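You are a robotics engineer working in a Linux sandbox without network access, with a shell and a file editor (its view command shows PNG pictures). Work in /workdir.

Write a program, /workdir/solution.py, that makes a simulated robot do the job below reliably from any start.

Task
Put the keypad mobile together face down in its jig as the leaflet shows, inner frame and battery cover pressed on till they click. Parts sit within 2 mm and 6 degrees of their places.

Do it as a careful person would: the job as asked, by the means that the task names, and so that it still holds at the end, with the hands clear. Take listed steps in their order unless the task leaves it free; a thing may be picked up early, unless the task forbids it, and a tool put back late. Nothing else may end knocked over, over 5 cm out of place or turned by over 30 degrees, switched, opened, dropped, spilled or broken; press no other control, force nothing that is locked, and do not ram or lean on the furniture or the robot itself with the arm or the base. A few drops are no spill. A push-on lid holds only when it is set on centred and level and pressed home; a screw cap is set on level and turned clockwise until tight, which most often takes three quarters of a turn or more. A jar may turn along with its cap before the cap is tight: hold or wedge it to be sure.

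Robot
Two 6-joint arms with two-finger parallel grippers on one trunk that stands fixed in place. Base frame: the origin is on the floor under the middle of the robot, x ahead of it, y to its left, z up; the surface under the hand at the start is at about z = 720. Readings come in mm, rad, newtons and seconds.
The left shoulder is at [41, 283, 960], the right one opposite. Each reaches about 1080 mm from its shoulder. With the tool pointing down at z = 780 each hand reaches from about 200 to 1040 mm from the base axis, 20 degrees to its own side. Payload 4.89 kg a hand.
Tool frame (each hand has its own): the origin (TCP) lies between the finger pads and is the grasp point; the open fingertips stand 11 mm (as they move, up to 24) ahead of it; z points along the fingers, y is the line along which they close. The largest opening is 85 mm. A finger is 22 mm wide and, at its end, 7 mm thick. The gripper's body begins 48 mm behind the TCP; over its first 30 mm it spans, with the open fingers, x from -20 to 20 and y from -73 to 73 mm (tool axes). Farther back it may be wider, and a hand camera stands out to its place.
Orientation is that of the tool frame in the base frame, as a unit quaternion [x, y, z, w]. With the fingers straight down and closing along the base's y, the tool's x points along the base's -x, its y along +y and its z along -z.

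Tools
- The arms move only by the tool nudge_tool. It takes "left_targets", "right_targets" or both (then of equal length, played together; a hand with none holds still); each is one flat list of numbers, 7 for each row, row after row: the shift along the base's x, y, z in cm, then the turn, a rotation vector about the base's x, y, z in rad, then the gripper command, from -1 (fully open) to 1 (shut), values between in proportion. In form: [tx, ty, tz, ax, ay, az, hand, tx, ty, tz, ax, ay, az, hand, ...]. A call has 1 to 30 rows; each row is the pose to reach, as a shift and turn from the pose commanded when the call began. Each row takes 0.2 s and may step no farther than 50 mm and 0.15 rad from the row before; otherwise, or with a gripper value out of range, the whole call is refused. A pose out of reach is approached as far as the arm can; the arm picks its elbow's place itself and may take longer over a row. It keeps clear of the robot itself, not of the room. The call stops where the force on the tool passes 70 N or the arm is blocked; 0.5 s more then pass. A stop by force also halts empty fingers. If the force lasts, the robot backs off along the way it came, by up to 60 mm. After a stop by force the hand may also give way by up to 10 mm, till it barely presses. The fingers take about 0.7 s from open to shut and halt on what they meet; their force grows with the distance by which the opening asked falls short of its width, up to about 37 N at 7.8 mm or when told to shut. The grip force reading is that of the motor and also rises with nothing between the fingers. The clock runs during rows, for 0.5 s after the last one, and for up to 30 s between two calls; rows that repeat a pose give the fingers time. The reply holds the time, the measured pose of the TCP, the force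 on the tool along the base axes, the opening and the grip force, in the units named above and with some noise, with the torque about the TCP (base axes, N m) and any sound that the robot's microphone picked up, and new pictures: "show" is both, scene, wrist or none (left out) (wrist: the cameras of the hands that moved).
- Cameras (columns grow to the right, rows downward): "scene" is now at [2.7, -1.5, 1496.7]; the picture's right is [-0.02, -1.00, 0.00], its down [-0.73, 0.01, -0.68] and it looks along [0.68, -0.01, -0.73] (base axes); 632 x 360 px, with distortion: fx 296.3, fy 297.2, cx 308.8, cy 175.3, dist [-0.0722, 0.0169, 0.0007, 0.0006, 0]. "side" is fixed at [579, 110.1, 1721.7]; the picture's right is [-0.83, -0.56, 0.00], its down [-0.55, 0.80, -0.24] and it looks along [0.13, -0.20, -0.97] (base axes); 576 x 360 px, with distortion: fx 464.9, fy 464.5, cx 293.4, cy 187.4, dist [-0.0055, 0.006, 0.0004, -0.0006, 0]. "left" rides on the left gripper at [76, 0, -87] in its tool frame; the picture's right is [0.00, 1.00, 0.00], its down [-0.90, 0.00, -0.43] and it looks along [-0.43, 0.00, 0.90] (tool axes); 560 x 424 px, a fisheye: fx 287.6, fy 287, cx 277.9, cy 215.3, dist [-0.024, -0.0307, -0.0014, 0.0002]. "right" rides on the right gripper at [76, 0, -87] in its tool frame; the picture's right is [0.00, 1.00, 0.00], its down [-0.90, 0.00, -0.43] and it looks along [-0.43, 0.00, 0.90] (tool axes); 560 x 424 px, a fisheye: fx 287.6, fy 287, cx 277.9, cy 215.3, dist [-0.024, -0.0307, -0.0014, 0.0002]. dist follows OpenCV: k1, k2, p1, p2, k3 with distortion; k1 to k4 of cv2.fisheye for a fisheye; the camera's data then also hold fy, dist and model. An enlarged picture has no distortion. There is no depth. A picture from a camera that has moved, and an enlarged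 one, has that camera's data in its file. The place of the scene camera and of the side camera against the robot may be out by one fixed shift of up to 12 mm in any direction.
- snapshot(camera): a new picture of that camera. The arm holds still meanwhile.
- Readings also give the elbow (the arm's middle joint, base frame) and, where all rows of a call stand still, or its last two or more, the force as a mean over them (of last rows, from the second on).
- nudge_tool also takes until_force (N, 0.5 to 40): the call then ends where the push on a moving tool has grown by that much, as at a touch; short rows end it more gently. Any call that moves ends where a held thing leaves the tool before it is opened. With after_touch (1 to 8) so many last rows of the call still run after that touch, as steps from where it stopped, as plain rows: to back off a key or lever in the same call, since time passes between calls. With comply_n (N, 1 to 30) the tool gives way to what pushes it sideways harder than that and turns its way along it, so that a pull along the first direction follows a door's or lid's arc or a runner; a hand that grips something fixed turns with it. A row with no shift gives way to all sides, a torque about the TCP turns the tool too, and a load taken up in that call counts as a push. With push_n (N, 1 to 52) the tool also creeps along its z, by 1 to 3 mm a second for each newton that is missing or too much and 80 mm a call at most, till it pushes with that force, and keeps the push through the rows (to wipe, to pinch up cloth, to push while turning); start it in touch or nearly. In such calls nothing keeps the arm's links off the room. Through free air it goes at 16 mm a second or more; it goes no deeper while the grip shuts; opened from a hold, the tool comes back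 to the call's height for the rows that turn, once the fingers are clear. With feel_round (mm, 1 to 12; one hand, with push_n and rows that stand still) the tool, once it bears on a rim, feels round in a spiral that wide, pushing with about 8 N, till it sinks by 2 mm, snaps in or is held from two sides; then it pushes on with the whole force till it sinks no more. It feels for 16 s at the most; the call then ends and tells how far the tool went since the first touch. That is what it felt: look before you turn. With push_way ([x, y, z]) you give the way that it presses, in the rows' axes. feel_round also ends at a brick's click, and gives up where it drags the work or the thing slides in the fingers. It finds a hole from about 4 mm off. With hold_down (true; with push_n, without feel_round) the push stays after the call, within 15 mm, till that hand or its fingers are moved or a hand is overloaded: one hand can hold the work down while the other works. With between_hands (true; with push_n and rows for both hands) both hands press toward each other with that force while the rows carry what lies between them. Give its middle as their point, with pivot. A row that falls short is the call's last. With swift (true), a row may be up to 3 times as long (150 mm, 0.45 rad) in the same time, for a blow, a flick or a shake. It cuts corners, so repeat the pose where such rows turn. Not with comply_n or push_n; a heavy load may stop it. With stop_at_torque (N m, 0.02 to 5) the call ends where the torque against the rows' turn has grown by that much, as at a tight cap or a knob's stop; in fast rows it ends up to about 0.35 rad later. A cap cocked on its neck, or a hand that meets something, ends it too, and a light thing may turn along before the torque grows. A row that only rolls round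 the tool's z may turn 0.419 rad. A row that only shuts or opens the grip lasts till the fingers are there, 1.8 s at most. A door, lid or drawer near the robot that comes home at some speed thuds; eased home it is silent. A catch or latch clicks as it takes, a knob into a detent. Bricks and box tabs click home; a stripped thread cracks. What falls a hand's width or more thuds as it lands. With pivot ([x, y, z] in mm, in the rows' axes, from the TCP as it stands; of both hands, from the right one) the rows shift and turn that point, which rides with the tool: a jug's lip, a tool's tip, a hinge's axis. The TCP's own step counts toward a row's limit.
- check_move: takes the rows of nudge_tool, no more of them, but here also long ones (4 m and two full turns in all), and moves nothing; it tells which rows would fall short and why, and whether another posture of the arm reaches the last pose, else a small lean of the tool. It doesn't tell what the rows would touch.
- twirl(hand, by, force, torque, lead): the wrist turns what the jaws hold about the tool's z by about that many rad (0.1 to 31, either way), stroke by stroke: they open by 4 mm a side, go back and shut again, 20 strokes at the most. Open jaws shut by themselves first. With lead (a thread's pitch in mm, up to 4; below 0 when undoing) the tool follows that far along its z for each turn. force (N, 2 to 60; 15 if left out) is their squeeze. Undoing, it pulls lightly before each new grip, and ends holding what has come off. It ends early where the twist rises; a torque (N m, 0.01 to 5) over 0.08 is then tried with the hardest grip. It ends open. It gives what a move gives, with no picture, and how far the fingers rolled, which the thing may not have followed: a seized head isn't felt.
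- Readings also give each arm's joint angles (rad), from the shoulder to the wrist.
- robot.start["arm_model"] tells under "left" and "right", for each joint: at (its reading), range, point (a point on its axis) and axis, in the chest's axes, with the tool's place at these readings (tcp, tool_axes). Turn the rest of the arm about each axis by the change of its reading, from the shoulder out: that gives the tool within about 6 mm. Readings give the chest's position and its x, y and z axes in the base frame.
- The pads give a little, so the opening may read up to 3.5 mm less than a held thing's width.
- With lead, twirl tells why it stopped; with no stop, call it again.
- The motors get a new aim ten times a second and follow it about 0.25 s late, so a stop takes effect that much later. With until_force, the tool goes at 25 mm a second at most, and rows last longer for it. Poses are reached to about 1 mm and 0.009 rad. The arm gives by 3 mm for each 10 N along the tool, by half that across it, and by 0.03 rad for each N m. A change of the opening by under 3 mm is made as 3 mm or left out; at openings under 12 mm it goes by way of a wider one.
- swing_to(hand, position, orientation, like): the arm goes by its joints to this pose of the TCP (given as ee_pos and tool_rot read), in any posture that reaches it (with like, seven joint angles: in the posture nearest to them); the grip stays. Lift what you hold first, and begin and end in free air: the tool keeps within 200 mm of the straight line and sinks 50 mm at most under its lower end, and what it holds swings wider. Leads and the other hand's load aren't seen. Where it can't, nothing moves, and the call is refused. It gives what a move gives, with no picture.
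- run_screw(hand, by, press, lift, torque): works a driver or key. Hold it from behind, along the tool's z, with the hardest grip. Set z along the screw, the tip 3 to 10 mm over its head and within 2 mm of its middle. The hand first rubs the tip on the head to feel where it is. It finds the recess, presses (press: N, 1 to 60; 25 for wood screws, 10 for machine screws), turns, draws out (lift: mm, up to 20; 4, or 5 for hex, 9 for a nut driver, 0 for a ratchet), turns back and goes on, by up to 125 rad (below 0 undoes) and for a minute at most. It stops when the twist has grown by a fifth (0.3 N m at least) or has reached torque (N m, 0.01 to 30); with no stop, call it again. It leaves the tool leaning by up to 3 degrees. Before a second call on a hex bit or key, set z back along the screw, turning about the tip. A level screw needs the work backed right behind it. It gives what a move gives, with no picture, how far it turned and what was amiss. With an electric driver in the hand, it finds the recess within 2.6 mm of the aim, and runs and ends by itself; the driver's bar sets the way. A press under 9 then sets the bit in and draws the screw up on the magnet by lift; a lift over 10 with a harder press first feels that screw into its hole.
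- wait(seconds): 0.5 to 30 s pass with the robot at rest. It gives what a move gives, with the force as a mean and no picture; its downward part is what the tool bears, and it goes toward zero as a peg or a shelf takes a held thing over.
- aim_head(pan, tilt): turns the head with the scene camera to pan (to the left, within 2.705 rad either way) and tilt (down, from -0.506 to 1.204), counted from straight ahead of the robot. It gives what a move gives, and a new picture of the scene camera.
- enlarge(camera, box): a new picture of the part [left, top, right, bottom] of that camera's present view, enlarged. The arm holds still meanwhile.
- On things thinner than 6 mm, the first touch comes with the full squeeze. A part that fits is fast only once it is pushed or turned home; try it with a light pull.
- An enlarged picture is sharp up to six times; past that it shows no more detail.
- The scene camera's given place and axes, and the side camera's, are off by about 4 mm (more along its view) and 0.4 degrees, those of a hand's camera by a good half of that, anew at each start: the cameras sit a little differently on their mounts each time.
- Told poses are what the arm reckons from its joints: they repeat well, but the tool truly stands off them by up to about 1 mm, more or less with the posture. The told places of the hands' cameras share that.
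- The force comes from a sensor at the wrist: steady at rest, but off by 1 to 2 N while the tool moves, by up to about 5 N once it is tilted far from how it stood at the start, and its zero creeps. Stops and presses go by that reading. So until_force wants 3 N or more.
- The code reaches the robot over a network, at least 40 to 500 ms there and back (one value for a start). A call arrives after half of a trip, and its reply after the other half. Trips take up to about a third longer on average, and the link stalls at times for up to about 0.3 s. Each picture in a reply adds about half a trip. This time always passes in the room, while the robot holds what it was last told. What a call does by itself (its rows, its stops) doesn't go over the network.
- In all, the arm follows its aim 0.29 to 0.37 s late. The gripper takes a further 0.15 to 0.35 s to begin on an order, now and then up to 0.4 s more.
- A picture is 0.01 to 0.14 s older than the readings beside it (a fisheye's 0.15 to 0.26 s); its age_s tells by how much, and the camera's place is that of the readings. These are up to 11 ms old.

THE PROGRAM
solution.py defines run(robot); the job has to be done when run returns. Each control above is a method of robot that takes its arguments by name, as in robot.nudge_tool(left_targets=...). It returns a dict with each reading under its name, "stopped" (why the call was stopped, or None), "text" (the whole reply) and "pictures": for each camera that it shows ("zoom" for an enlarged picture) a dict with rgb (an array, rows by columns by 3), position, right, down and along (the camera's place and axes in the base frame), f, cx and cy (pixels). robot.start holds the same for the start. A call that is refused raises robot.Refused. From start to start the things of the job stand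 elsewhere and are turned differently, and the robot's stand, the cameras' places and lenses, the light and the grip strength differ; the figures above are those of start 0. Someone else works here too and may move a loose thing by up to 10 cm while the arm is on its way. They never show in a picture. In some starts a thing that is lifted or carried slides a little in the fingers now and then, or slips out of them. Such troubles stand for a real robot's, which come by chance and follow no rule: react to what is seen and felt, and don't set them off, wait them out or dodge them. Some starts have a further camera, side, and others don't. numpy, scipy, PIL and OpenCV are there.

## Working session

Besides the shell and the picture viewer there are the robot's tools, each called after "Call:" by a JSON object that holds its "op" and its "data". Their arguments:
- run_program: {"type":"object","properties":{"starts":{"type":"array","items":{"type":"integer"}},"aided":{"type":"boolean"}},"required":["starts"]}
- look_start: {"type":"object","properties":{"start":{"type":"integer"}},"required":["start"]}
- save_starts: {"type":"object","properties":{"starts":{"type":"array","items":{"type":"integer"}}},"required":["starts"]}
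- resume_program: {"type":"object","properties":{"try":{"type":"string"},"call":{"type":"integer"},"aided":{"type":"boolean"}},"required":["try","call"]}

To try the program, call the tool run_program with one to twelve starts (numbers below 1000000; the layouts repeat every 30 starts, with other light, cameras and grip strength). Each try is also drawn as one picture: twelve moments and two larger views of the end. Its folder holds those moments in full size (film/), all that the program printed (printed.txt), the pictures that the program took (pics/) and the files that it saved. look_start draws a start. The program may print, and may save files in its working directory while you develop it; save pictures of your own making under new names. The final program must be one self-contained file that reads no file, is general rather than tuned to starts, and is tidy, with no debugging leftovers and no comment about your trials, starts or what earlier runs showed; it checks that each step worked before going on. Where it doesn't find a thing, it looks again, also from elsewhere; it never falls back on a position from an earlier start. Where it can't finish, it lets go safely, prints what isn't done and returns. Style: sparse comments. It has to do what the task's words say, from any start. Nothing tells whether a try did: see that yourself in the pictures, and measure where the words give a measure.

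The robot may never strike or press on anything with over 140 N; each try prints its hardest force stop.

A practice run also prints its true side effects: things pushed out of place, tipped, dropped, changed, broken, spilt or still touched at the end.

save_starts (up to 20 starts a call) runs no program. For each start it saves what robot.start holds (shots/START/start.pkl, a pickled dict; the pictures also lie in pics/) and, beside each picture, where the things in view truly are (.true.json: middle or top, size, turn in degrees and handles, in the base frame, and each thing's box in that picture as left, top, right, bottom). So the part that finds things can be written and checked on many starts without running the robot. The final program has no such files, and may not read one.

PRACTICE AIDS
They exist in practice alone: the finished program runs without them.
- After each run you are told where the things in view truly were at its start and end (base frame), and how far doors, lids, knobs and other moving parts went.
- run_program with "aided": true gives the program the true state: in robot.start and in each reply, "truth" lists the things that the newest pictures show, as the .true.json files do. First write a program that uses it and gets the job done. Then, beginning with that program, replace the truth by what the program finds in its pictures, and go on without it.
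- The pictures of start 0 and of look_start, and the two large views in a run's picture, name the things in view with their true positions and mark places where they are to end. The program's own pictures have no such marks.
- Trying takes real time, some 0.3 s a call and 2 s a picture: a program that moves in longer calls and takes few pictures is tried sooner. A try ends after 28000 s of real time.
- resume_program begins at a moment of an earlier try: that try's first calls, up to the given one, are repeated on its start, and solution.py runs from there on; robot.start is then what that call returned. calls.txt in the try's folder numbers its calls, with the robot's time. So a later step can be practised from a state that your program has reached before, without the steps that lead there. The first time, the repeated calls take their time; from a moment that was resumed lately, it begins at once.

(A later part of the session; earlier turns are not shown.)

```bash
cd /workdir; ls; wc -l src/*.py; python3 seq.py 064_start93 "front shell" 2>/dev/null | head -60
```

```text
alltruth.pkl
brief.py
cal1.py
cal1b.py
cal1c.py
cal1d.py
dev.py
devfit.py
devlog.py
dv.py
ed.py
ex1.py
ex2.py
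ex3.py
ex4.py
ex5.py
ex6.py
ex7.py
ex8.py
ex9.py
lastpics.py
lib0.py
mk.sh
mont.py
ov.py
ov2.py
pics
runs
seq.py
shots
show.py
solution.py
src
start0
stats.py
t1.py
t2.py
tmp
   92 src/a_head.py
  114 src/b_shapes.py
  359 src/c_vision.py
   86 src/d_models.py
  183 src/e_arm.py
  166 src/f_bench.py
   99 src/g_grasp.py
  204 src/h_job.py
  451 src/i_job.py
 1754 total
064_start93 jig [840.06, -30.61]
p4rD/l0/s0 HU p4rD/l0/s0 HU p5lD/l0/s0 HU SHOVE(-26,10)->(-26,9) z0.1 f@84 
100 F0(-83,118,0) y-112 t0 p4lD/l0/s0 HU p16lD/l0/s0 HU SHOVE(10,26)->(10,26) z0.3 f@121 
148 F0(-76,134,0) y-111 t0 p16lD/l0/s0 HU p17rD/l0/s0 HU SHOVE(-10,-26)->(-11,-26) z0.2 f@170 
197 F0(-84,117,0) y-111 t0 p17rD/l0/s0 HU p28rD/l0/s0 HU SHOVE(-11,26)->(-11,26) z0.1 f@221 
247 F0(-90,124,0) y-115 t0 p28lD/l0/s0 HU p28lD/l0/s0 HU SHOVE(25,-12)->(25,-12) z7.3 f@273 
289 F0(-89,123,0) y-115 t0 p29rD/l0/s0 HU p40rD/l0/s0 HU SHOVE(10,-26)->(10,-26) z0.1 f@314 
330 F0(-83,116,0) y-122 t0 p40lD/l0/s0 HU p40lD/l0/s0 HU SHOVE(-27,-6)->(-27,-5) z0.2 f@353 
380 F0(-92,117,0) y-115 t0 p41rD/l0/s0 HU p52rD/l0/s0 HU
```

```bash
cd /workdir; cat src/h_job.py src/i_job.py
```

```text
# ---------------------------------------------------------------- looking round

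TRAVEL = TABLE + 130


class Scout:
    """Moves the empty hands, one at a time, and finds things with their cameras."""

    def __init__(self, robot):
        self.arms = [Arm(robot, side) for side in ('left', 'right')]
        self.bench = Bench()
        self.working = self.earlier = None
        self.asides = cycle([0, 70, -70])

    def rise(self, arm):
        if arm.aim.p[2] < TRAVEL:
            arm.go(Pose([*arm.aim.p[:2], TRAVEL], arm.aim.r), hold=0)

    def park(self, arm):
        self.rise(arm)
        arm.go(arm.rest, 85, hold=0)

    def travel(self, arm, goal, width):
        """Goes over all things and comes down gently; tells whether the hand got there."""
        if self.working is not arm:
            for other in self.arms:
                if other is not arm:
                    self.park(other)
            self.working = arm
        if np.linalg.norm((goal.p - arm.aim.p)[:2]) > 15 or (goal.r * arm.aim.r.inv()).magnitude() > 0.2:
            self.rise(arm)
            arm.go(Pose([*goal.p[:2], max(goal.p[2], TRAVEL)], goal.r), width, hold=0)
        return not arm.go(goal, width, **{'until_force': 10} if goal.p[2] < TRAVEL else {})

    def overview(self):
        """Views of the whole bench, each time from other places."""
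        views, aside = [], next(self.asides)
        for arm in self.arms:
            y = (aside - 200) * arm.mirror[1]
            for x, lean, near, far in ((605, 0, 430, 790), (870, -0.12, 740, 1120)):
                self.travel(arm, Pose([x + aside / 2, y, 1000], pointing_down(0, lean)), 85)
                corners = [[a + aside / 2, y + b, TABLE] for a, half in ((near, 150), (far, 250)) for b in (-half, half)]
                views.append((arm, arm.look(corners)))
        return views

    def calibrate(self, arm):
        jig = self.bench.jig
        middle = arm.within_reach(Pose([*jig.p[:2], TRAVEL], DOWN)).p
        for extra in (0.0, 0.4, -0.4):
            views = []
            for yaw, aside in ((-1.9, 0), (0, 0), (0, 80), (1.9, 0)):
                self.travel(arm, Pose(middle - aside * arm.mirror * [0.2, 1, 0], pointing_down(yaw + extra)), 85)
                views.append(arm.look(JIG.box(jig, 8).corners()))
            seen, mount, support = calibrate(views, jig)
            note('calibrated', seen, mount.p, support)
            if support > 0.75:
                arm.mount = mount
                return seen
        raise Trouble(f'the {arm.side} camera does not show the jig clearly')

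    def gauge(self, arm, jig):
        """Sets the camera's height on the hand: the table must be seen where it is felt."""
        for _ in range(6):
            starts = [Pose(place + (tip(0) + 13) * UP, DOWN) for place in self.bench.free_places(None)]
            start = next((pose for pose in starts if arm.reaches(pose.moved(30 * UP))), starts[0])
            if self.travel(arm, start, 0) and arm.touch(19) and abs(arm.floor() - TABLE) < 2.5:
                lift = arm.floor() - jig.p[2]
                note('gauge', arm.floor(), lift)
                arm.mount = arm.mount.moved(arm.camera.r.inv().apply(-lift * UP))
                return jig.moved(lift * UP)
            self.bench.block(start.p)
        raise Trouble('no bare table within reach')

    def prepare(self):
        bench = self.bench
        for _ in range(3):
            views = self.overview()
            bench.jig = bench.find_jig([view for _, view in views])
            if bench.jig:
                break
        else:
            raise Trouble('the jig is not to be seen')
        jigs = {arm: self.calibrate(arm) for arm in self.arms[::-1]}
        bench.jig = Pose([*np.mean([jig.p[:2] for jig in jigs.values()], 0), TABLE], turn(jigs[self.working].yaw))
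        for arm, view in views:
            view.pose = (view.told @ arm.mount).moved(bench.jig.p - jigs[arm].p)
        bench.chart([view for _, view in views])
        if BOARD in bench.loose:
            bench.board_rest = bench.loose[BOARD].level(TABLE)
        for arm in self.arms:
            arm.rebase(bench.jig.p - self.gauge(arm, jigs[arm]).p)

    def survey(self, arm):
        """Views of the jig from both its ends, the same each time."""
        jig, views = self.bench.jig, []
        middle = arm.within_reach(Pose([*jig.p[:2], TRAVEL], DOWN)).p
        for yaw in (-1.4, 1.4):
            self.travel(arm, Pose(middle, pointing_down(yaw)), 85)
            views.append(arm.look(Box(jig, [-125, -70, 0], [125, 70, 20]).corners()))
        return views

    def remember_jig(self):
        bench = self.bench
        known = bench.obstacles(None, 0) + [part.shape.box(pose.moved(6 * UP), 3) for part, pose in bench.loose.items()]
        self.earlier = self.working, self.survey(self.working), known

    def changes(self):
        arm, views, known = self.earlier
        return [Change(*pair, self.bench.jig.moved(20 * UP), known) for pair in zip(views, self.survey(arm))]

    def nearest_arm(self, point):
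        return min(self.arms, key=lambda arm: np.linalg.norm(arm.base - point) - 40 * (arm is self.working))

    def examine(self, part, guesses, changes):
        """Looks at a place from two sides; tells whether the part lies there, in whatever way."""
        bench, arm, views = self.bench, self.nearest_arm(guesses[0].p), []
        middle = arm.within_reach(Pose([*guesses[0].p[:2], TRAVEL - 20], DOWN)).p
        for yaw in (-1.2, 1.2):
            self.travel(arm, Pose(middle, pointing_down(yaw)), 85)
            views.append(arm.look(part.upright.box(guesses[0], 25).corners()))
        best, shape_seen, pose_seen = 0.55, None, None
        for shape, guess in product(part.looks, guesses):
            if best > (1.8 if shape is part.upright else 1):
                break
            pose, match = locate(shape, views, guess)
            changed = explains(shape, changes, pose.apply([shape.height / 2 * UP]), pose.r)[0] if changes else 0
            note('examined', part.name, part.looks.index(shape), pose, match, 'changed', changed, 'like', *[view.likeness(shape, pose) for view in views], 'marks', *[marks(part.upright, view, pose) for view in views], bench.can_lie(part, shape, pose))
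            if pose.tilt > (1.25 if shape in part.looks[:2] else 0.6) or changed < 0.5 and not bench.can_lie(part, shape, pose):
                continue
            level = pose.p[2] < TABLE + 1.6 and pose.tilt < 0.2
            pose, like = pose.level(TABLE) if level else pose, max(view.likeness(shape, pose) for view in views)
            if shape is part.upright:
                score = 1 + match if match > 0.62 and any(part.face_up(view, pose) for view in views) else 0
            elif changed > 0.5 and like > 0.3 or any(box.gap(pose.p, 2) < 0 for box in bench.obstacles(part, 0)):
                score = match * min(1, 0.2 + changed) - 0.05 * pose.tilt
            else:
                score = match * min(1, 0.3 + 1.3 * like) - 0.07 - 0.1 * (not level)
            if score > best:
                best, shape_seen, pose_seen = score, shape, pose
        if shape_seen:
            part.shape = shape_seen
            bench.record(part, pose_seen)
            note('FOUND', part.name, part.looks.index(shape_seen), pose_seen, best)
        return shape_seen is not None

    def search(self, part, point):
        """Looks for a part round a point, on the jig and on the table."""
        bench, arm, found, tried = self.bench, self.nearest_arm(point), [], []
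        changes = self.changes() if bench.over_jig(point, 100) else []
        if changes:
            pose, match = silhouette(part.upright, changes, Box(bench.jig, [-115, -60, 2], [115, 60, 45]))
            note('silhouette', part.name, pose, match)
            if match > 0.2 and self.examine(part, [pose, pose.level(pose.p[2]), bench.leaning(pose.p)], changes):
                return
        self.travel(arm, Pose([point[0] + 30, point[1], TABLE + 240], pointing_down(0, -0.12 * (point[0] > 850))), 85)
        view = arm.look([[point[0] + a, point[1] + b, TABLE] for a in (-140, 140) for b in (-140, 140)])
        for shape in part.looks:
            def odds(pose):
                return min(1, 0.4 + 1.2 * view.likeness(shape, pose)) * (1 if bench.can_lie(part, shape, pose) else 0.6)

            found += [spot(shape, view, Pose([*point[:2], TABLE + z]), 120, np.pi, 2.0, 0.03, odds)
                      for z in [0, BOARD_REST.top][:1 + (part is BOARD)]]
            if changes and shape is part.upright:
                found += [spot(shape, view, bench.jig.level(z), (90, 50), np.pi, 4.0, 0.1, odds)
                          for z in (TABLE + JIG.top, bench.seat(part).p[2] + 2)]
        for pose, match in sorted(found, key=lambda f: np.linalg.norm((f[0].p - point)[:2]) / 600 - f[1]):
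            if match > 0.35 and len(tried) < 3 and all(np.linalg.norm(pose.p - other) > 8 for other in tried):
                if self.examine(part, [pose], changes):
                    return
                tried.append(pose.p)
        bench.not_at[part].append(point)

    def find(self, part):
        bench = self.bench
        for again in range(8):
            if part in bench.last_seen:
                bench.loose.pop(part, None)
                self.search(part, bench.last_seen.pop(part))
            if part in bench.loose:
                return
            if again in (1, 5):
                bench.lose(part, bench.jig.p)
                bench.not_at[part].clear()
            elif again < 7:
                bench.chart([view for _, view in self.overview()], part)
        raise Lost(f'the {part.name} is not to be seen')

    def sight(self, arm, part, cover):
        """Measures the jig and the part's guide. Returns the part's seat and the view."""
        bench = self.bench
        view = arm.look(np.vstack([arm.in_sight(bench.jig.apply(JIG.points)), cover.corners()]))
        jig, match = spot(JIG, view.past([cover, bench.phone()]), bench.jig, 1.5, 0.005, 0.3, 0.002)
        if match < 0.4:
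            raise Trouble('the jig is not seen in its place')
        if not part.guide:
            return jig @ part.seat, view
        later = bench.fitted[bench.fitted.index(part.guide) + 1:]
        covers = [cover] + [other.shape.box(jig @ other.seat, 0.8) for other in later]
        guide, support, _, _ = fit(part.guide.shape, [view.past(covers)], jig @ part.guide.seat,
                                   [0.3, 0.3, 0.2, 0.002, 0.002, 0.004], (0.8, 0.5, 0.3))
        note('  guide', ((jig @ part.guide.seat).inv() @ guide), support)
        return (guide if support > 0.5 else jig @ part.guide.seat) @ part.place, view


# ---------------------------------------------------------------- the job

RUN_UP = 8.0


class Job(Scout):
    def __init__(self, robot):
        super().__init__(robot)
        self.failed, self.moves, self.faced = Counter(), Counter(), False

    def plan(self, part):
        """The cheapest grasp, the seat that it brings the part to, if it can, and how awkward it is."""
        bench, pose = self.bench, self.bench.loose[part]
        boxes, on_table = bench.obstacles(part, 2), pose.p[2] < TABLE + 1.6
        best = (np.inf, None, None, 0)
        for direct in (True, False)[part.fallen or not (on_table or part.long):]:
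            hold = part.hold if direct or not (on_table or bench.hollow(part)) else min(part.hold, 0.4)
            for grasp in grasps(part, self.arms, direct, max(hold, -0.8) if on_table else hold):
                arm, cost = grasp.arm, grasp.cost + (not direct) * (300 if part is BOARD else 30) * (1 + self.moves[part])
                if cost >= best[0]:
                    break
                tool = grasp.tool(pose)
                if not arm.serves(tool):
                    continue
                awkward = (clash(tool, grasp.opening, boxes, bench) + 150 * abs(tool.r.apply([0, 1, 0])[2])
                           + 60 * max(np.pi - tool.tilt - abs(grasp.lean) - 0.15, 0))
                cost += (awkward + (0 if part.long else 30 * max(3.5 - grasp.bite(), 0))
                         + (arm is not self.working) + 12 * self.failed[grasp.kind])
                if not direct and cost < best[0]:
                    best = (cost, grasp, None, awkward)
                for seat in grasp.seats(bench.seat(part)) if direct else []:
                    there = grasp.tool(seat)
                    if cost < best[0] and arm.serves(there):
                        outward = np.linalg.norm(((there @ arm.camera).p - bench.jig.p)[:2])
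                        total = cost + clash(there.moved(1.5 * UP), grasp.span + 5, boxes, bench) + outward / 20
                        if total < best[0]:
                            best = (total, grasp, seat, awkward)
        if best[1] is None:
            raise Trouble(f'the {part.name} lies out of reach')
        note('plan', best[0], best[1].arm.side, best[1].direct, 'q', best[1].quarter, 'lean', np.degrees(best[1].lean), 'shift', best[1].shift, 'skew', np.degrees(best[1].skew), 'awkward', best[3])
        return best[1:]

    def plan_roll(self, part):
        """A grasp that turns a fallen part over where it lies, and the lean to let go at.

        A small part on its back goes on its side first; a large one is tipped on past that.
        """
        bench, pose = self.bench, self.bench.loose[part]
        boxes, best = bench.obstacles(part, 2), (100, None, None)
        cramped = max(part.shape.size.max() / 2 + 20 - bench.at(bench.room_for(part), pose.p)[0], 0)
        for arm, quarter in product(self.arms, [0] if part.on_side else range(4)):
            length, flat = part.shape.size[quarter % 2], part.shape.patches[0].core[quarter % 2]
            grasp = Grasp(part, arm, False, 0.4, quarter, *((0, -5) if part.on_side else (-0.8, min(2 - flat, 0))), 0)
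            lean = 0.95 if part.on_side else 0.6 if length < 25 else 1.15
            tools = grasp.tool(pose), grasp.rolled(pose, lean)
            if pose.p[2] < TABLE + 1.6 and all(arm.serves(tool) and arm.reaches(tool.moved(50 * UP), 10) for tool in tools):
                cost = (sum(clash(tool, grasp.opening, boxes, bench) for tool in tools) + 3 * cramped
                        + 10 * (length < part.shape.size.max()) + (arm is not self.working) + 12 * self.failed[grasp.kind])
                best = min(best, (cost, grasp, lean), key=lambda option: option[0])
        note('plan_roll', best[0], cramped, best[1] and (best[1].arm.side, best[1].quarter, int(np.degrees(best[2]))))
        return best[1:]

    def aim_at(self, grasp):
        """Looks at the part from over the grasp; tells whether the grasp still suits."""
        part, arm, bench = grasp.part, grasp.arm, self.bench
        known = bench.loose[part]
        if not self.travel(arm, grasp.tool(known).moved(45 * UP), grasp.opening):
            raise Trouble(f'something stands in the way to the {part.name}')
        view = arm.look(part.shape.box(known, 12).corners())
        pose, match = spot(part.shape, view, known, 12)
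< truncated lines 277-358 >
...jig.r.apply([along, 0, 0])) for along in range(-60, 61, 10)), key=worth)

    def release(self, grasp, width):
        grasp.arm.grasp = None
        grasp.arm.jaws(width)
        grasp.arm.lift(14)

    def set_down(self, grasp):
        """Lays the held part on bare table, or the board on its rest."""
        part, arm, bench = grasp.part, grasp.arm, self.bench
        for last in (False, False, True):
            stops = [Pose(place, bench.jig.r * turn(k * np.pi / 2))
                     for place in bench.free_places(part)[:10] for k in range(4)]
            if part is BOARD and bench.board_rest:
                stops[:0] = [bench.board_rest.moved(BOARD_REST.top * UP).turned(yaw) for yaw in (0, np.pi)]
            boxes = bench.obstacles(part, 2)
            costs = [k / 4 + 2 * (k % 2) + (grasp.tool(stop).r * arm.aim.r.inv()).magnitude()
                     + clash(grasp.tool(stop), grasp.opening, boxes, bench) + 1000 * (not arm.serves(grasp.tool(stop)))
                     for k, stop in enumerate(stops)]
            stop = stops[np.argmin(costs)]
            self.carry(grasp, stop.moved(14 * UP))
            if arm.touch(20) and arm.tool.p[2] - grasp.tool(stop).p[2] < 4 + 6 * part.long or last:
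                break
            bench.block(stop.p)
        self.release(grasp, grasp.opening)
        self.moves[part] += 1
        bench.record(part, stop)
        bench.not_at[part].clear()

    def roll(self, grasp, lean):
        """Turns a fallen part over; one on its side first has to show the camera its face."""
        part, arm, bench = grasp.part, grasp.arm, self.bench
        pose = bench.loose[part]
        if part.on_side and not self.faced:
            view = arm.look(part.shape.box(pose, 5).corners())
            face, match = spot(part.upright, view, pose @ part.tipped(), 1.5, 0.01, 0.5, 0.05)
            note('face', match, marks(part.upright, view, face))
            if not part.face_up(view, face):
                bench.loose[part], self.faced = pose.turned(np.pi), True
                return
        self.faced = False
        self.pick(grasp)
        height, end = 22 + part.shape.size.max() / 2, grasp.rolled(pose, lean)
        arm.lift(height)
        arm.go(Pose([*end.p[:2], max(arm.aim.p[2], end.p[2] + 10)], end.r), hold=0)
        arm.go(end.moved(6 * UP), step=10)
        arm.touch(9)
        note('rolled', arm.tool.p - end.p)
        self.release(grasp, grasp.opening)

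    def place(self, grasp, held, seat):
        part, arm, bench = grasp.part, grasp.arm, self.bench
        self.carry(grasp, self.lookout(grasp, seat))
        seat = self.sight(arm, part, part.shape.box(arm.tool @ held, 2))[0].turned(seat.yaw - bench.seat(part).yaw)
        for _ in range(3):
            arm.go(seat.level(self.carry_level(grasp)) @ held.inv())
            before = arm.tool @ held
            now = self.in_hand(grasp, before, *((1.0, 0.03) if part.long else (0.3, 0.01)))
            slid, held = before.inv() @ now, arm.tool.inv() @ now
            note('slid', slid)
            if np.linalg.norm(slid.p) > (12 if part.long else 0.9):
                raise Trouble(f'the {part.name} has slid in the fingers')
            if slid.r.magnitude() < 0.025:
                break
        goal = seat @ held.inv()
        arm.settle(goal.moved(9 * UP))
        arm.touch(13, 5)
        note('proud', part.name, arm.tool.p - goal.p)
        if arm.tool.p[2] - goal.p[2] > (6.5 if part.long else 3.5):
            raise Trouble(f'the {part.name} is held up over its seat')
        arm.rub(4, seat.yaw)
        note('rubbed', part.name, arm.tool.p - goal.p)
        # Fingers that open while they bear down would drag the shell along.
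        arm.lift(1)
        note('eased', arm.tool.p - goal.p)
        self.release(grasp, grasp.span + 5)

    def pointer(self, point, yaw, way=0.0):
        """An arm and a pose that put the shut fingertips on a point and can take them a way further."""
        def cost(option):
            arm, pose = option
            return (60 * (np.pi - pose.tilt) + 6 * (arm is not self.working) + (pose.r * arm.aim.r.inv()).magnitude()
                    + 1000 * (not arm.serves(pose)) + 500 * (not arm.reaches(pose.moved(way))))

        turns = [(pointing_down(yaw + side, lean), lean)
                 for side in (0, np.pi) for lean in np.radians(range(-30, 31, 2))]
        poses = [Pose(point - low_corner(r, 0) * (1 if lean else UP), r) for r, lean in turns]
        return min(product(self.arms, poses), key=cost)

    def feel(self, arm, goal):
        """Brings shut fingertips down till they touch; returns their arm."""
        if self.travel(arm, goal.moved(16 * UP), 0):
            arm.settle(goal.moved(12 * UP), 1.0)
            arm.touch(15, 4)
        return arm

    def drag(self, part, way):
        """Draws a part along under the fingertips."""
        pose, way = self.bench.loose[part], way * [1, 1, 0]
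        self.bench.lose(part, pose.p + 0.7 * way)
        top = pose.apply(part.shape.height * UP) + 2 * way / np.linalg.norm(way)
        top[2] = part.shape.box(pose).corners()[:, 2].max()
        arm = self.feel(*self.pointer(top, np.arctan2(-way[0], way[1]), way))
        poses = [arm.aim.moved(t * way) for t in np.linspace(0, 1, 20)]
        arm.rows(poses[:1] * 7 + poses + poses[-1:] * 3, push_n=3, push_way=[0, 0, -1])
        note('dragged', way, arm.tool.p - poses[0].p, arm.floor())
        arm.lift(20)

    def plan_shove(self, part, way, limit):
        """Where shut fingertips best come down behind a part to push it by its edge, if that costs under the limit."""
        bench, pose = self.bench, self.bench.loose[part]
        boxes, ahead, best = bench.obstacles(part, 2), way / np.linalg.norm(way), (limit, None)
        rim = part.shape.outline(pose, part.shape.top)[0]
        aside, stroke = (rim - pose.p) @ np.cross(UP, ahead), way + RUN_UP * ahead
        for share, quarter in product(sorted(np.linspace(-0.8, 0.8, 17), key=abs), (0, 1)):
            band = rim[np.abs(aside - share * aside.max()) < 12]
            edge = band[np.argmin(band @ ahead)]
            point = pose.p + share * aside.max() * np.cross(UP, ahead) + ((edge - pose.p) @ ahead - RUN_UP - 8) * ahead
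            point[2] = TABLE + JIG.top * bench.over_jig(point, 8)
            cost = 30 * abs(share) + 4 * quarter + 2 * (point[2] - TABLE)
            if cost < best[0] and edge[2] > point[2] + 1:
                arm, tool = self.pointer(point, np.arctan2(-way[0], way[1]) + quarter * np.pi / 2, stroke)
                cost += (max(clash(tool.moved(t * stroke), 0, boxes, bench) for t in np.linspace(0, 1, 15))
                         + 10 * (np.pi - tool.tilt) + 100 * (not (arm.serves(tool) and arm.reaches(tool.moved(stroke)))))
                best = min(best, (cost, (arm, tool, stroke)), key=lambda option: option[0])
        return best

    def dislodge(self, part, tried):
        """Pushes or draws a part to a better place, and notes that in `tried`."""
        pose, best = self.bench.loose[part], (np.inf, None, None)
        # Fingertips on top of a large or sloping part slide off it sooner than they move it.
        slippery = (1 + 150 * pose.tilt) * part.shape.size.max() / 128 + 15 * part.long
        for cost, way in sorted(self.bench.ways_out(part, tried), key=lambda option: option[0]):
            extra, shove = self.plan_shove(part, way, min(slippery, best[0] - cost))
            if cost + extra < best[0] - 0.01:
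                best = cost + extra, way, shove
        _, way, shove = best
        tried.append((pose.p, way / np.linalg.norm(way)))
        note('dislodge', best[0], way, shove and (shove[0].side, shove[1].p - pose.p, np.degrees(np.pi - shove[1].tilt)))
        if shove:
            arm, tool, stroke = shove
            self.bench.lose(part, pose.p + 0.7 * way)
            self.feel(arm, tool)
            arm.go(arm.aim.moved(stroke), step=5, until_force=9)
            note('shoved', stroke, arm.tool.p - tool.p, arm.floor())
            arm.go(arm.aim.moved(-4 * way / np.linalg.norm(way)), hold=0)
            arm.lift(30)
        else:
            self.drag(part, way)

    def centre(self, part, seat):
        """Shunts a part that hangs on the rim of its pocket to and fro between loose jaws."""
        for way in (1, 0):
            options = [grasp for grasp in grasps(part, self.arms, False, 2.5) if grasp.quarter % 2 == way]
            grasp = min(options, key=lambda grasp: (
                grasp.cost + 10 * (grasp.arm is not self.working) + 1000 * (not grasp.arm.serves(grasp.tool(seat)))
                + (grasp.tool(seat).r * grasp.arm.aim.r.inv()).magnitude()))
            arm, tool = grasp.arm, grasp.tool(seat)
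            if self.travel(arm, tool.moved(20 * UP), grasp.opening):
                arm.settle(tool.moved(9 * UP))
                if arm.touch(9):
                    arm.lift(1)
                note('centre', arm.side, np.degrees(grasp.lean), arm.tool.p - tool.p)
                arm.jaws(grasp.width)
                arm.rows([arm.aim @ Pose([0, y, 0]) for y in (1.5, 2.5, 2.5, 0, -2.5, -2.5, -2.5, 0, 0)])
                self.release(grasp, grasp.opening)

    def check(self, part):
        """Works a part home and makes sure that it sits in its place."""
        bench, seat = self.bench, self.bench.seat(part)
        crown, proud = seat.apply(part.crown * UP), 1.5 * part.clicks
        seen, off = seat, bench.misfit(part, bench.loose.get(part, seat))
        bench.lose(part, seat.p)
        for swing in (0, 1.2, -1.2):
            shift = seat.r.apply(off.p) * [1, 1, 0]
            if shift.any() and not part.long:
                self.centre(part, seen)
                shift = np.zeros(3)
            arm = self.feel(*self.pointer(crown + shift, seat.yaw))
            note('first', arm.floor() - crown[2])
            if part.long and -2.8 < arm.floor() - crown[2] < proud + 5:
                arm.rub(3, seat.yaw, -shift)
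            high = arm.floor() - crown[2]
            arm.lift(20)
            arm.go(Pose([*arm.aim.p[:2], TRAVEL - 30], pointing_down(swing or heading(arm.aim.r))), 85, hold=4)
            seen, view = self.sight(arm, part, part.shape.box(seat, 2))
            pose, match = spot(part.shape, view, seen.moved(np.clip(high, 0, 5) * UP), 7, np.pi, 0.3, 0.01)
            off = bench.misfit(part, seat @ seen.inv() @ pose)
            note('sits', part.name, off, 'high', high, 'm', match)
            if match < 0.55 or not part.face_up(view, pose):
                off = ORIGIN
            elif np.linalg.norm(off.p[:2]) < 1.3 and abs(off.yaw) < 0.07 and -2.8 < high < 1.05 + 1.5 * proud:
                return
            elif abs(off.yaw) > 0.2 or np.abs(off.p[:2]).max() > 4 and not part.long:
                break
        raise Trouble(f'the {part.name} does not sit in its place')

    def clicks(self):
        return sum(arm.clicks for arm in self.arms)

    def click(self, part, clicks):
        seat = self.bench.seat(part)
        for x, force in ((0, 33), (0, 40), (-40, 40), (40, 40), (0, 40)):
            arm = self.feel(*self.pointer(seat.apply([x, 0, part.crown]), seat.yaw))
            arm.touch(force / 2, force)
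            arm.lift(20)
            note('pressed', x, force, self.clicks() - clicks)
            if self.clicks() > clicks:
                return
        raise Trouble(f'the {part.name} does not click')

    def recover(self, trouble):
        """Frees the hand after a step that went wrong."""
        arm = self.working
        for _ in range(3):
            try:
                if arm and arm.grasp:
                    grasp = arm.grasp
                    arm.go(arm.aim, hold=3)
                    if isinstance(trouble, Slip) or not grasp.holds():
                        self.bench.lose(grasp.part, arm.tool.p)
                        self.release(grasp, grasp.span + 5)
                    else:
                        self.set_down(grasp)
                return
            except Trouble as further:
                trouble = further

    def nearly_home(self, part):
        off = self.bench.misfit(part, self.bench.loose[part])
        return not part.fallen and np.linalg.norm(off.p[:2]) < 5 and abs(off.p[2]) < 5 and abs(off.yaw) < 0.15 and off.tilt < 0.4

    def fit_part(self, part):
        rubbed, clicks, misses, tried = False, self.clicks(), 0, []
        self.remember_jig()
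        for _ in range(24):
            grasp = None
            try:
                self.find(part)
                pose, hollow = self.bench.loose[part], self.bench.hollow(part)
                if hollow and np.linalg.norm(hollow.p - pose.p) > 3 + self.moves[part]:
                    self.moves[part] += 1
                    self.drag(part, hollow.p - pose.p)
                    continue
                if not hollow and misses >= 3 + self.bench.over_jig(pose.p):
                    misses = 1
                    self.dislodge(part, tried)
                    continue
                grasp, lean = self.plan_roll(part) if part.fallen else (None, None)
                if grasp:
                    if self.aim_at(grasp):
                        self.roll(grasp, lean)
                        misses = 0
                    continue
                if rubbed or not self.nearly_home(part):
                    grasp, seat, awkward = self.plan(part)
                    if part.long and misses and awkward > 50 + 15 * len(tried):
                        self.dislodge(part, tried)
                        continue
                    if not self.aim_at(grasp):
                        continue
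                    held = self.pick(grasp)
                    rubbed, clicks, misses = False, self.clicks(), 0
                    if not seat:
                        self.set_down(grasp)
                        continue
                    self.place(grasp, held, seat)
                rubbed = True
                self.check(part)
                if part.clicks:
                    self.click(part, clicks)
                self.bench.fitted.append(part)
                return
            except Lost:
                raise
            except Trouble as trouble:
                print(f'Trying again, as {trouble}.')
                note('TROUBLE', trouble)
                misses += 1
                self.failed[grasp and grasp.kind] += 1
                self.recover(trouble)
        raise Trouble(f'the {part.name} could not be fitted')


def run(robot):
    job = Job(robot)
    try:
        job.prepare()
        for part in STEPS:
            if part not in job.bench.fitted:
                job.fit_part(part)
        print('The mobile is assembled.')
    except (Trouble, robot.Refused) as trouble:
        job.recover(trouble)
        print(f'Stopped, as {trouble}. Not fitted:', ', '.join(part.name for part in STEPS if part not in job.bench.fitted))
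    for arm in job.arms:
        with suppress(Trouble):
            job.park(arm)
```

```bash
cd /workdir; sed -n 68,160p src/i_job.py; cat src/e_arm.py
```

```text
        known = bench.loose[part]
        if not self.travel(arm, grasp.tool(known).moved(45 * UP), grasp.opening):
            raise Trouble(f'something stands in the way to the {part.name}')
        view = arm.look(part.shape.box(known, 12).corners())
        pose, match = spot(part.shape, view, known, 12)
        if match < 0.45 if part.fallen else match < 0.67 or not part.face_up(view, pose):
            bench.not_at[part].append(known.p)
            bench.lose(part, known.p)
            raise Trouble(f'the {part.name} is not where it was')
        off = known.inv() @ pose
        bench.loose[part] = known @ off.level(0)
        return np.linalg.norm(off.p) < 4 and abs(off.yaw) < 0.15

    def pick(self, grasp):
        """Grips a part; returns its pose in the hand."""
        part, arm, bench = grasp.part, grasp.arm, self.bench
        shape, pose = part.shape, bench.loose[part]
        tool = grasp.tool(pose)
        tips = tool.p[2] + low_corner(tool.r, grasp.span - 2)[2]
        level = pose.tilt < 0.03 and (pose.p[2] < TABLE + 1.6 or part is BOARD and not bench.over_jig(pose.p))
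        if not level and part.guide and not part.long and bench.phone().gap(pose.p, 2) < 0 and not bench.hollow(part):
            tips = max(tips, bench.seat(part.guide).p[2] + part.guide.crown + 0.4)
        above = max(shape.box(pose).corners()[:, 2].max() + 4, TABLE + 12)
        arm.settle(Pose([*tool.p[:2], above - low_corner(tool.r, arm.width)[2]], tool.r), 0.8)
        met = arm.touch(above - (TABLE - 5 if level else tips - 1.5))
        if level and arm.floor() > TABLE + 0.8:
            met = arm.touch(6)
        floor = arm.floor()
        if (not met or abs(floor - TABLE) > 2.5) if level else floor > tips + max(1.5, -grasp.hold):
            raise Trouble(f'the fingers are held up beside the {part.name}')
        error = (floor - TABLE) * level
        tips = max(tips + error, floor + (-0.8 if part.long else 0.2) * met)
        arm.settle(Pose([*tool.p[:2], tips - low_corner(tool.r, grasp.span - 2)[2]], tool.r))
        arm.jaws(grasp.closed)
        note('gripped', arm.width, 'h', arm.floor() - error - pose.p[2], 'floor', floor)
        if not grasp.holds():
            arm.jaws(grasp.opening)
            raise Trouble(f'the fingers missed the {part.name}')
        arm.grasp = grasp
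        bench.lose(part, pose.p)
        near = arm.tool @ grasp.tool(ORIGIN).inv()
        near = near.level(pose.p[2] + error) if level else Pose([*near.p[:2], pose.p[2]], near.r)
        if grasp.direct:
            near = self.in_hand(grasp, near, *((0.05, 0.005) if level else (2.0, 0.05)))
        return arm.tool.inv() @ near

    def in_hand(self, grasp, near, rise, pitch):
        """Where the held part is now; pads that grip it squarely leave it free only in their own plane."""
        shape, play = grasp.part.shape, abs(grasp.skew)
        view = grasp.arm.look(shape.box(near, 5 + 25 * play).corners())
        pose, match = spot(shape, view, near, grasp.free(7, 0.5 + 35 * play), 0.015 + play,
                           rise + 4 * play, np.add(grasp.free(0.005, pitch), play / 5))
        if match < 0.5:
            raise Trouble(f'the {grasp.part.name} is not seen between the fingers')
        return pose

    def carry_level(self, grasp):
        return self.bench.top() + 7 - min(grasp.hold, 0) + 3 * grasp.part.long + 25 * abs(grasp.skew)

    def carry(self, grasp, goal):
        """Takes the held part to a pose: low, but over all things, and turning it where there is room."""
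        arm, bench = grasp.arm, self.bench
        here = arm.aim @ grasp.tool(ORIGIN).inv()
        way = here.p + np.linspace(0, 1, 21)[:, None] * (goal.p - here.p)
        bulk = bench.at(bench.bulky, way)
        level = max(self.carry_level(grasp), here.p[2] + 5 * bench.over_jig(here.p, 30))
        if bulk.max() > max(bulk[0] + 5, -grasp.part.shape.size.max() / 2 - 15):
            level = TABLE + 95
        clear = way[np.argmax(bulk < -115)] if bulk.min() < -115 else goal.p
        for pose in (here, Pose(clear, here.r), goal):
            arm.go(grasp.tool(pose.level(level)), step=25, hold=0)
        arm.go(grasp.tool(goal))

    def lookout(self, grasp, seat):
        """A pose for the held part near its seat from which the camera sees enough of the jig."""
        arm, bench = grasp.arm, self.bench
        points, normals = bench.jig.apply(JIG.points[~JIG.foot]), np.abs(JIG.normals[~JIG.foot, :2])

        def worth(pose):
            tool = arm.within_reach(grasp.tool(pose))
            view = View(arm.lens, hand_boxes(tool, arm.width) + [grasp.part.shape.box(pose, 2), bench.phone()])
            view.pose = tool @ arm.camera
            ends, sides = normals[view.sees(points, view.project(points), 12)].sum(0) / normals.sum(0)
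            return min(ends, 0.4) + min(sides, 0.4) - np.linalg.norm(pose.p - seat.p) / 1000

        above = seat.level(self.carry_level(grasp))
        return max((above.moved(bench.jig.r.apply([along, 0, 0])) for along in range(-60, 61, 10)), key=worth)

    def release(self, grasp, width):
        grasp.arm.grasp = None
        grasp.arm.jaws(width)
        grasp.arm.lift(14)



# ---------------------------------------------------------------- the arms

DOWN = Rot.from_quat([0, 1, 0, 0])
FULL_STRETCH = 811.0


def pointing_down(yaw, lean=0.0):
    """The camera lies on the side that faces away from `yaw`; a lean above zero raises it."""
    return turn(yaw) * Rot.from_rotvec([0, lean, 0]) * DOWN


def heading(r):
    y = r.apply([0, 1, 0])
    return np.arctan2(-y[0], y[1])


def tip(width):
    """How far the fingertips stand ahead of the TCP."""
    return np.interp(width, [0, 12, 22.4, 30.4, 36.5, 44.5, 56.4, 62.3, 70.5, 85.1],
                     [24.6, 25, 24.9, 24.2, 23.7, 22.5, 20.5, 19.1, 16.9, 11.5])


def hand_boxes(tool, width):
    half, end = width / 2, tip(width)
    boxes = [Box(tool, [-22, -75, -90], [22, 75, -46])]
    for s in (-1, 1):
        for x, y, z in [(12.5, (half - 1.5, half + 15), (end - 40, end + 1)), (21, (half - 3, 75), (-60, end - 28))]:
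            low, high = sorted(s * np.array(y))
            boxes.append(Box(tool, [-x, low, z[0]], [x, high, z[1]]))
    return boxes


class Arm:
    def __init__(self, robot, side):
        self.robot, self.side = robot, side
        self.mirror = np.array([1, -1 if side == 'left' else 1, 1])
        self.base = np.array(robot.start['arm_model'][side]['point'][0]) + robot.start['chest position']
        self.rest = Pose([380, -520 * self.mirror[1], 1000], DOWN)
        self.shift, self.clicks, self.grasp = np.zeros(3), 0, None
        self.read(robot.start)
        self.aim, self.command = self.tool, -1.0
        self.lens = dict(robot.start['pictures'][side])
        self.camera = self.tool.inv() @ View(self.lens).told
        self.mount = Pose([0, 0, 0])

    def read(self, reply):
        self.tool = Pose(reply[f'{self.side}_ee_pos'] + self.shift, Rot.from_quat(reply[f'{self.side}_tool_rot']))
        self.width = reply[f'{self.side}_width']
        self.clicks += bool(re.search(r'heard:.*(snap|click)', reply['text']))
        return reply

    def rebase(self, shift):
        """Shifts all that this arm tells, so that both arms agree."""
        self.shift = self.shift + shift
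        self.base, self.tool, self.aim = self.base + shift, self.tool.moved(shift), self.aim.moved(shift)

    def posture(self, pose):
        """How far the arm stretches for a pose, the angle of its last joint, and the height of its wrist."""
        x, _, z = pose.r.as_matrix().T * self.mirror
        wrist = (pose.p - self.base) * self.mirror - 242 * z
        pan = np.arctan2(wrist[1], wrist[0]) - np.arcsin(134 / max(np.hypot(*wrist[:2]), 135))
        out = np.array([np.cos(pan), np.sin(pan), 0])
        lean = np.arctan2(z @ out, -z[2])
        link = out * np.cos(lean) + UP * np.sin(lean)
        elbow_to = wrist - 100 * link
        return (np.hypot(elbow_to @ out, elbow_to[2]), np.arctan2(x @ np.cross(link, z), -x @ link),
                self.base[2] + elbow_to[2])

    def reaches(self, pose, spare=0.0):
        stretch, roll, wrist = self.posture(pose)
        return 250 < stretch < FULL_STRETCH - spare and abs(roll) < 3.0 - spare / 50 and wrist > TABLE + 85

    def serves(self, pose):
        return self.reaches(pose, 2) and self.reaches(pose.moved(20 * UP))

    def within_reach(self, pose):
        inward = (self.base - pose.p + 242 * pose.r.apply(UP)) * [1, 1, 0]
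        inward /= np.linalg.norm(inward)
        for _ in range(6):
            excess = self.posture(pose)[0] - FULL_STRETCH
            if excess > 0:
                pose = pose.moved((excess + 0.5) * inward)
        return pose

    def path(self, goal, step):
        """Poses from here to the goal; the wrist turns the way round that its joint allows."""
        start = self.aim
        short = wrap(heading(goal.r) - heading(start.r))
        rest = (start.r.inv() * turn(-short) * goal.r).as_rotvec()
        for swing in (short, short - np.copysign(2 * np.pi, short)):
            n = int(np.ceil(max(np.linalg.norm(goal.p - start.p) / step,
                                (abs(swing) + np.linalg.norm(rest)) / 0.13, 1)))
            while True:
                poses = [self.within_reach(Pose(start.p + t * (goal.p - start.p),
                                                turn(t * swing) * start.r * Rot.from_rotvec(t * rest)))
                         for t in np.arange(1, n + 1) / n]
                if np.linalg.norm(np.diff([start.p] + [q.p for q in poses], axis=0), axis=1).max() < 48 or n > 200:
                    break
                n *= 2
            if np.abs(np.diff([self.posture(q)[1] for q in [start] + poses])).max() < 1:
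                break
        return poses

    def rows(self, poses, **options):
        flat = []
        for pose in poses:
            flat += [*(pose.p - self.aim.p) / 10, *(pose.r * self.aim.r.inv()).as_rotvec(), self.command]
        reply = self.read(self.robot.nudge_tool(**{f'{self.side}_targets': [float(v) for v in flat]}, **options))
        self.aim = poses[-1]
        off = self.tool.p - self.aim.p
        if np.linalg.norm(off[:2]) > 2 or (self.tool.r * self.aim.r.inv()).magnitude() > 0.02:
            self.aim = self.tool
        elif reply['stopped'] or abs(off[2]) > 1:
            self.aim = self.aim.moved(off * UP)
        stopped = reply['stopped'] or ''
        if self.grasp and 'left the tool' in stopped:
            raise Slip(f'the {self.grasp.part.name} slipped out of the fingers')
        return stopped

    def go(self, goal, width=None, step=35.0, hold=1, **options):
        """Moves to a pose. With `until_force` it tells whether the hand met something."""
        if width is not None:
            self.command = float(np.clip(1 - 2 * width / 85, -1, 1))
        for _ in range(4):
            poses = self.path(goal, step)
            poses, stopped = poses + poses[-1:] * hold, ''
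            while poses and not stopped:
                count = 30 if (poses[:30][-1].r * self.aim.r.inv()).magnitude() < 0.5 else 22
                poses, stopped = poses[count:], self.rows(poses[:count], **options)
            if 'left the tool' not in stopped:
                break
        if stopped and 'until_force' not in options:
            raise Trouble(f'the {self.side} arm was stopped ({stopped})')
        return bool(stopped)

    def settle(self, goal, close=0.55):
        """Goes to a pose and makes up for what the readings show to be left."""
        self.go(goal)
        for _ in range(5):
            off = goal.p - self.tool.p
            wrong = (off < -close) | (off > [close, close, close + 0.2])
            if not wrong.any():
                break
            self.go(self.aim.moved(0.7 * off * wrong))

    def jaws(self, width):
        self.go(self.aim, width, hold=2)

    def touch(self, depth, force=3.0):
        return self.go(self.aim.moved(-depth * UP), step=1.0, hold=0, until_force=force)

    def rub(self, force, yaw, shift=0.0):
        """Bears down and moves to and fro, so that a part on the rim of its pocket drops in."""
        ways = turn(yaw).apply([[x, y, 0] for x, y in ((0, 0), (2, 0), (-2, 0), (0, 0), (0, 1.5), (0, -1.5), (0, 0))])
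        poses = [self.aim.moved(shift + way) for way in ways for _ in range(3)]
        self.rows([self.aim] * 2 + poses, push_n=force, push_way=[0, 0, -1])

    def lift(self, height):
        self.go(self.aim.moved(height * UP), step=10)

    def floor(self):
        """The height of the fingertips' lowest edge."""
        return self.tool.p[2] + low_corner(self.tool.r, self.width)[2]

    def in_sight(self, points):
        view = View(self.lens, covers=hand_boxes(self.tool, self.width))
        view.pose = self.tool @ self.camera
        return points[view.sees(points, view.project(points))]

    def look(self, points):
        """An enlarged picture that holds these points."""
        pixels = View(self.lens).project(points, self.tool @ self.camera)
        size = np.array(self.lens['rgb'].shape[1::-1]) - 1.0
        low, high = np.clip(pixels.min(0) - 8, 0, size - 40), np.clip(pixels.max(0) + 8, 40, size)
        reply = self.robot.enlarge(camera=self.side, box=[*map(float, low), *map(float, high)])
        view = View(reply['pictures']['zoom'])
        self.tool = Pose(self.tool.p, view.told.r * self.camera.r.inv())
        view.told = self.tool @ self.camera
        view.pose = view.told @ self.mount
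        view.covers = hand_boxes(self.tool, self.width)
        return view
```

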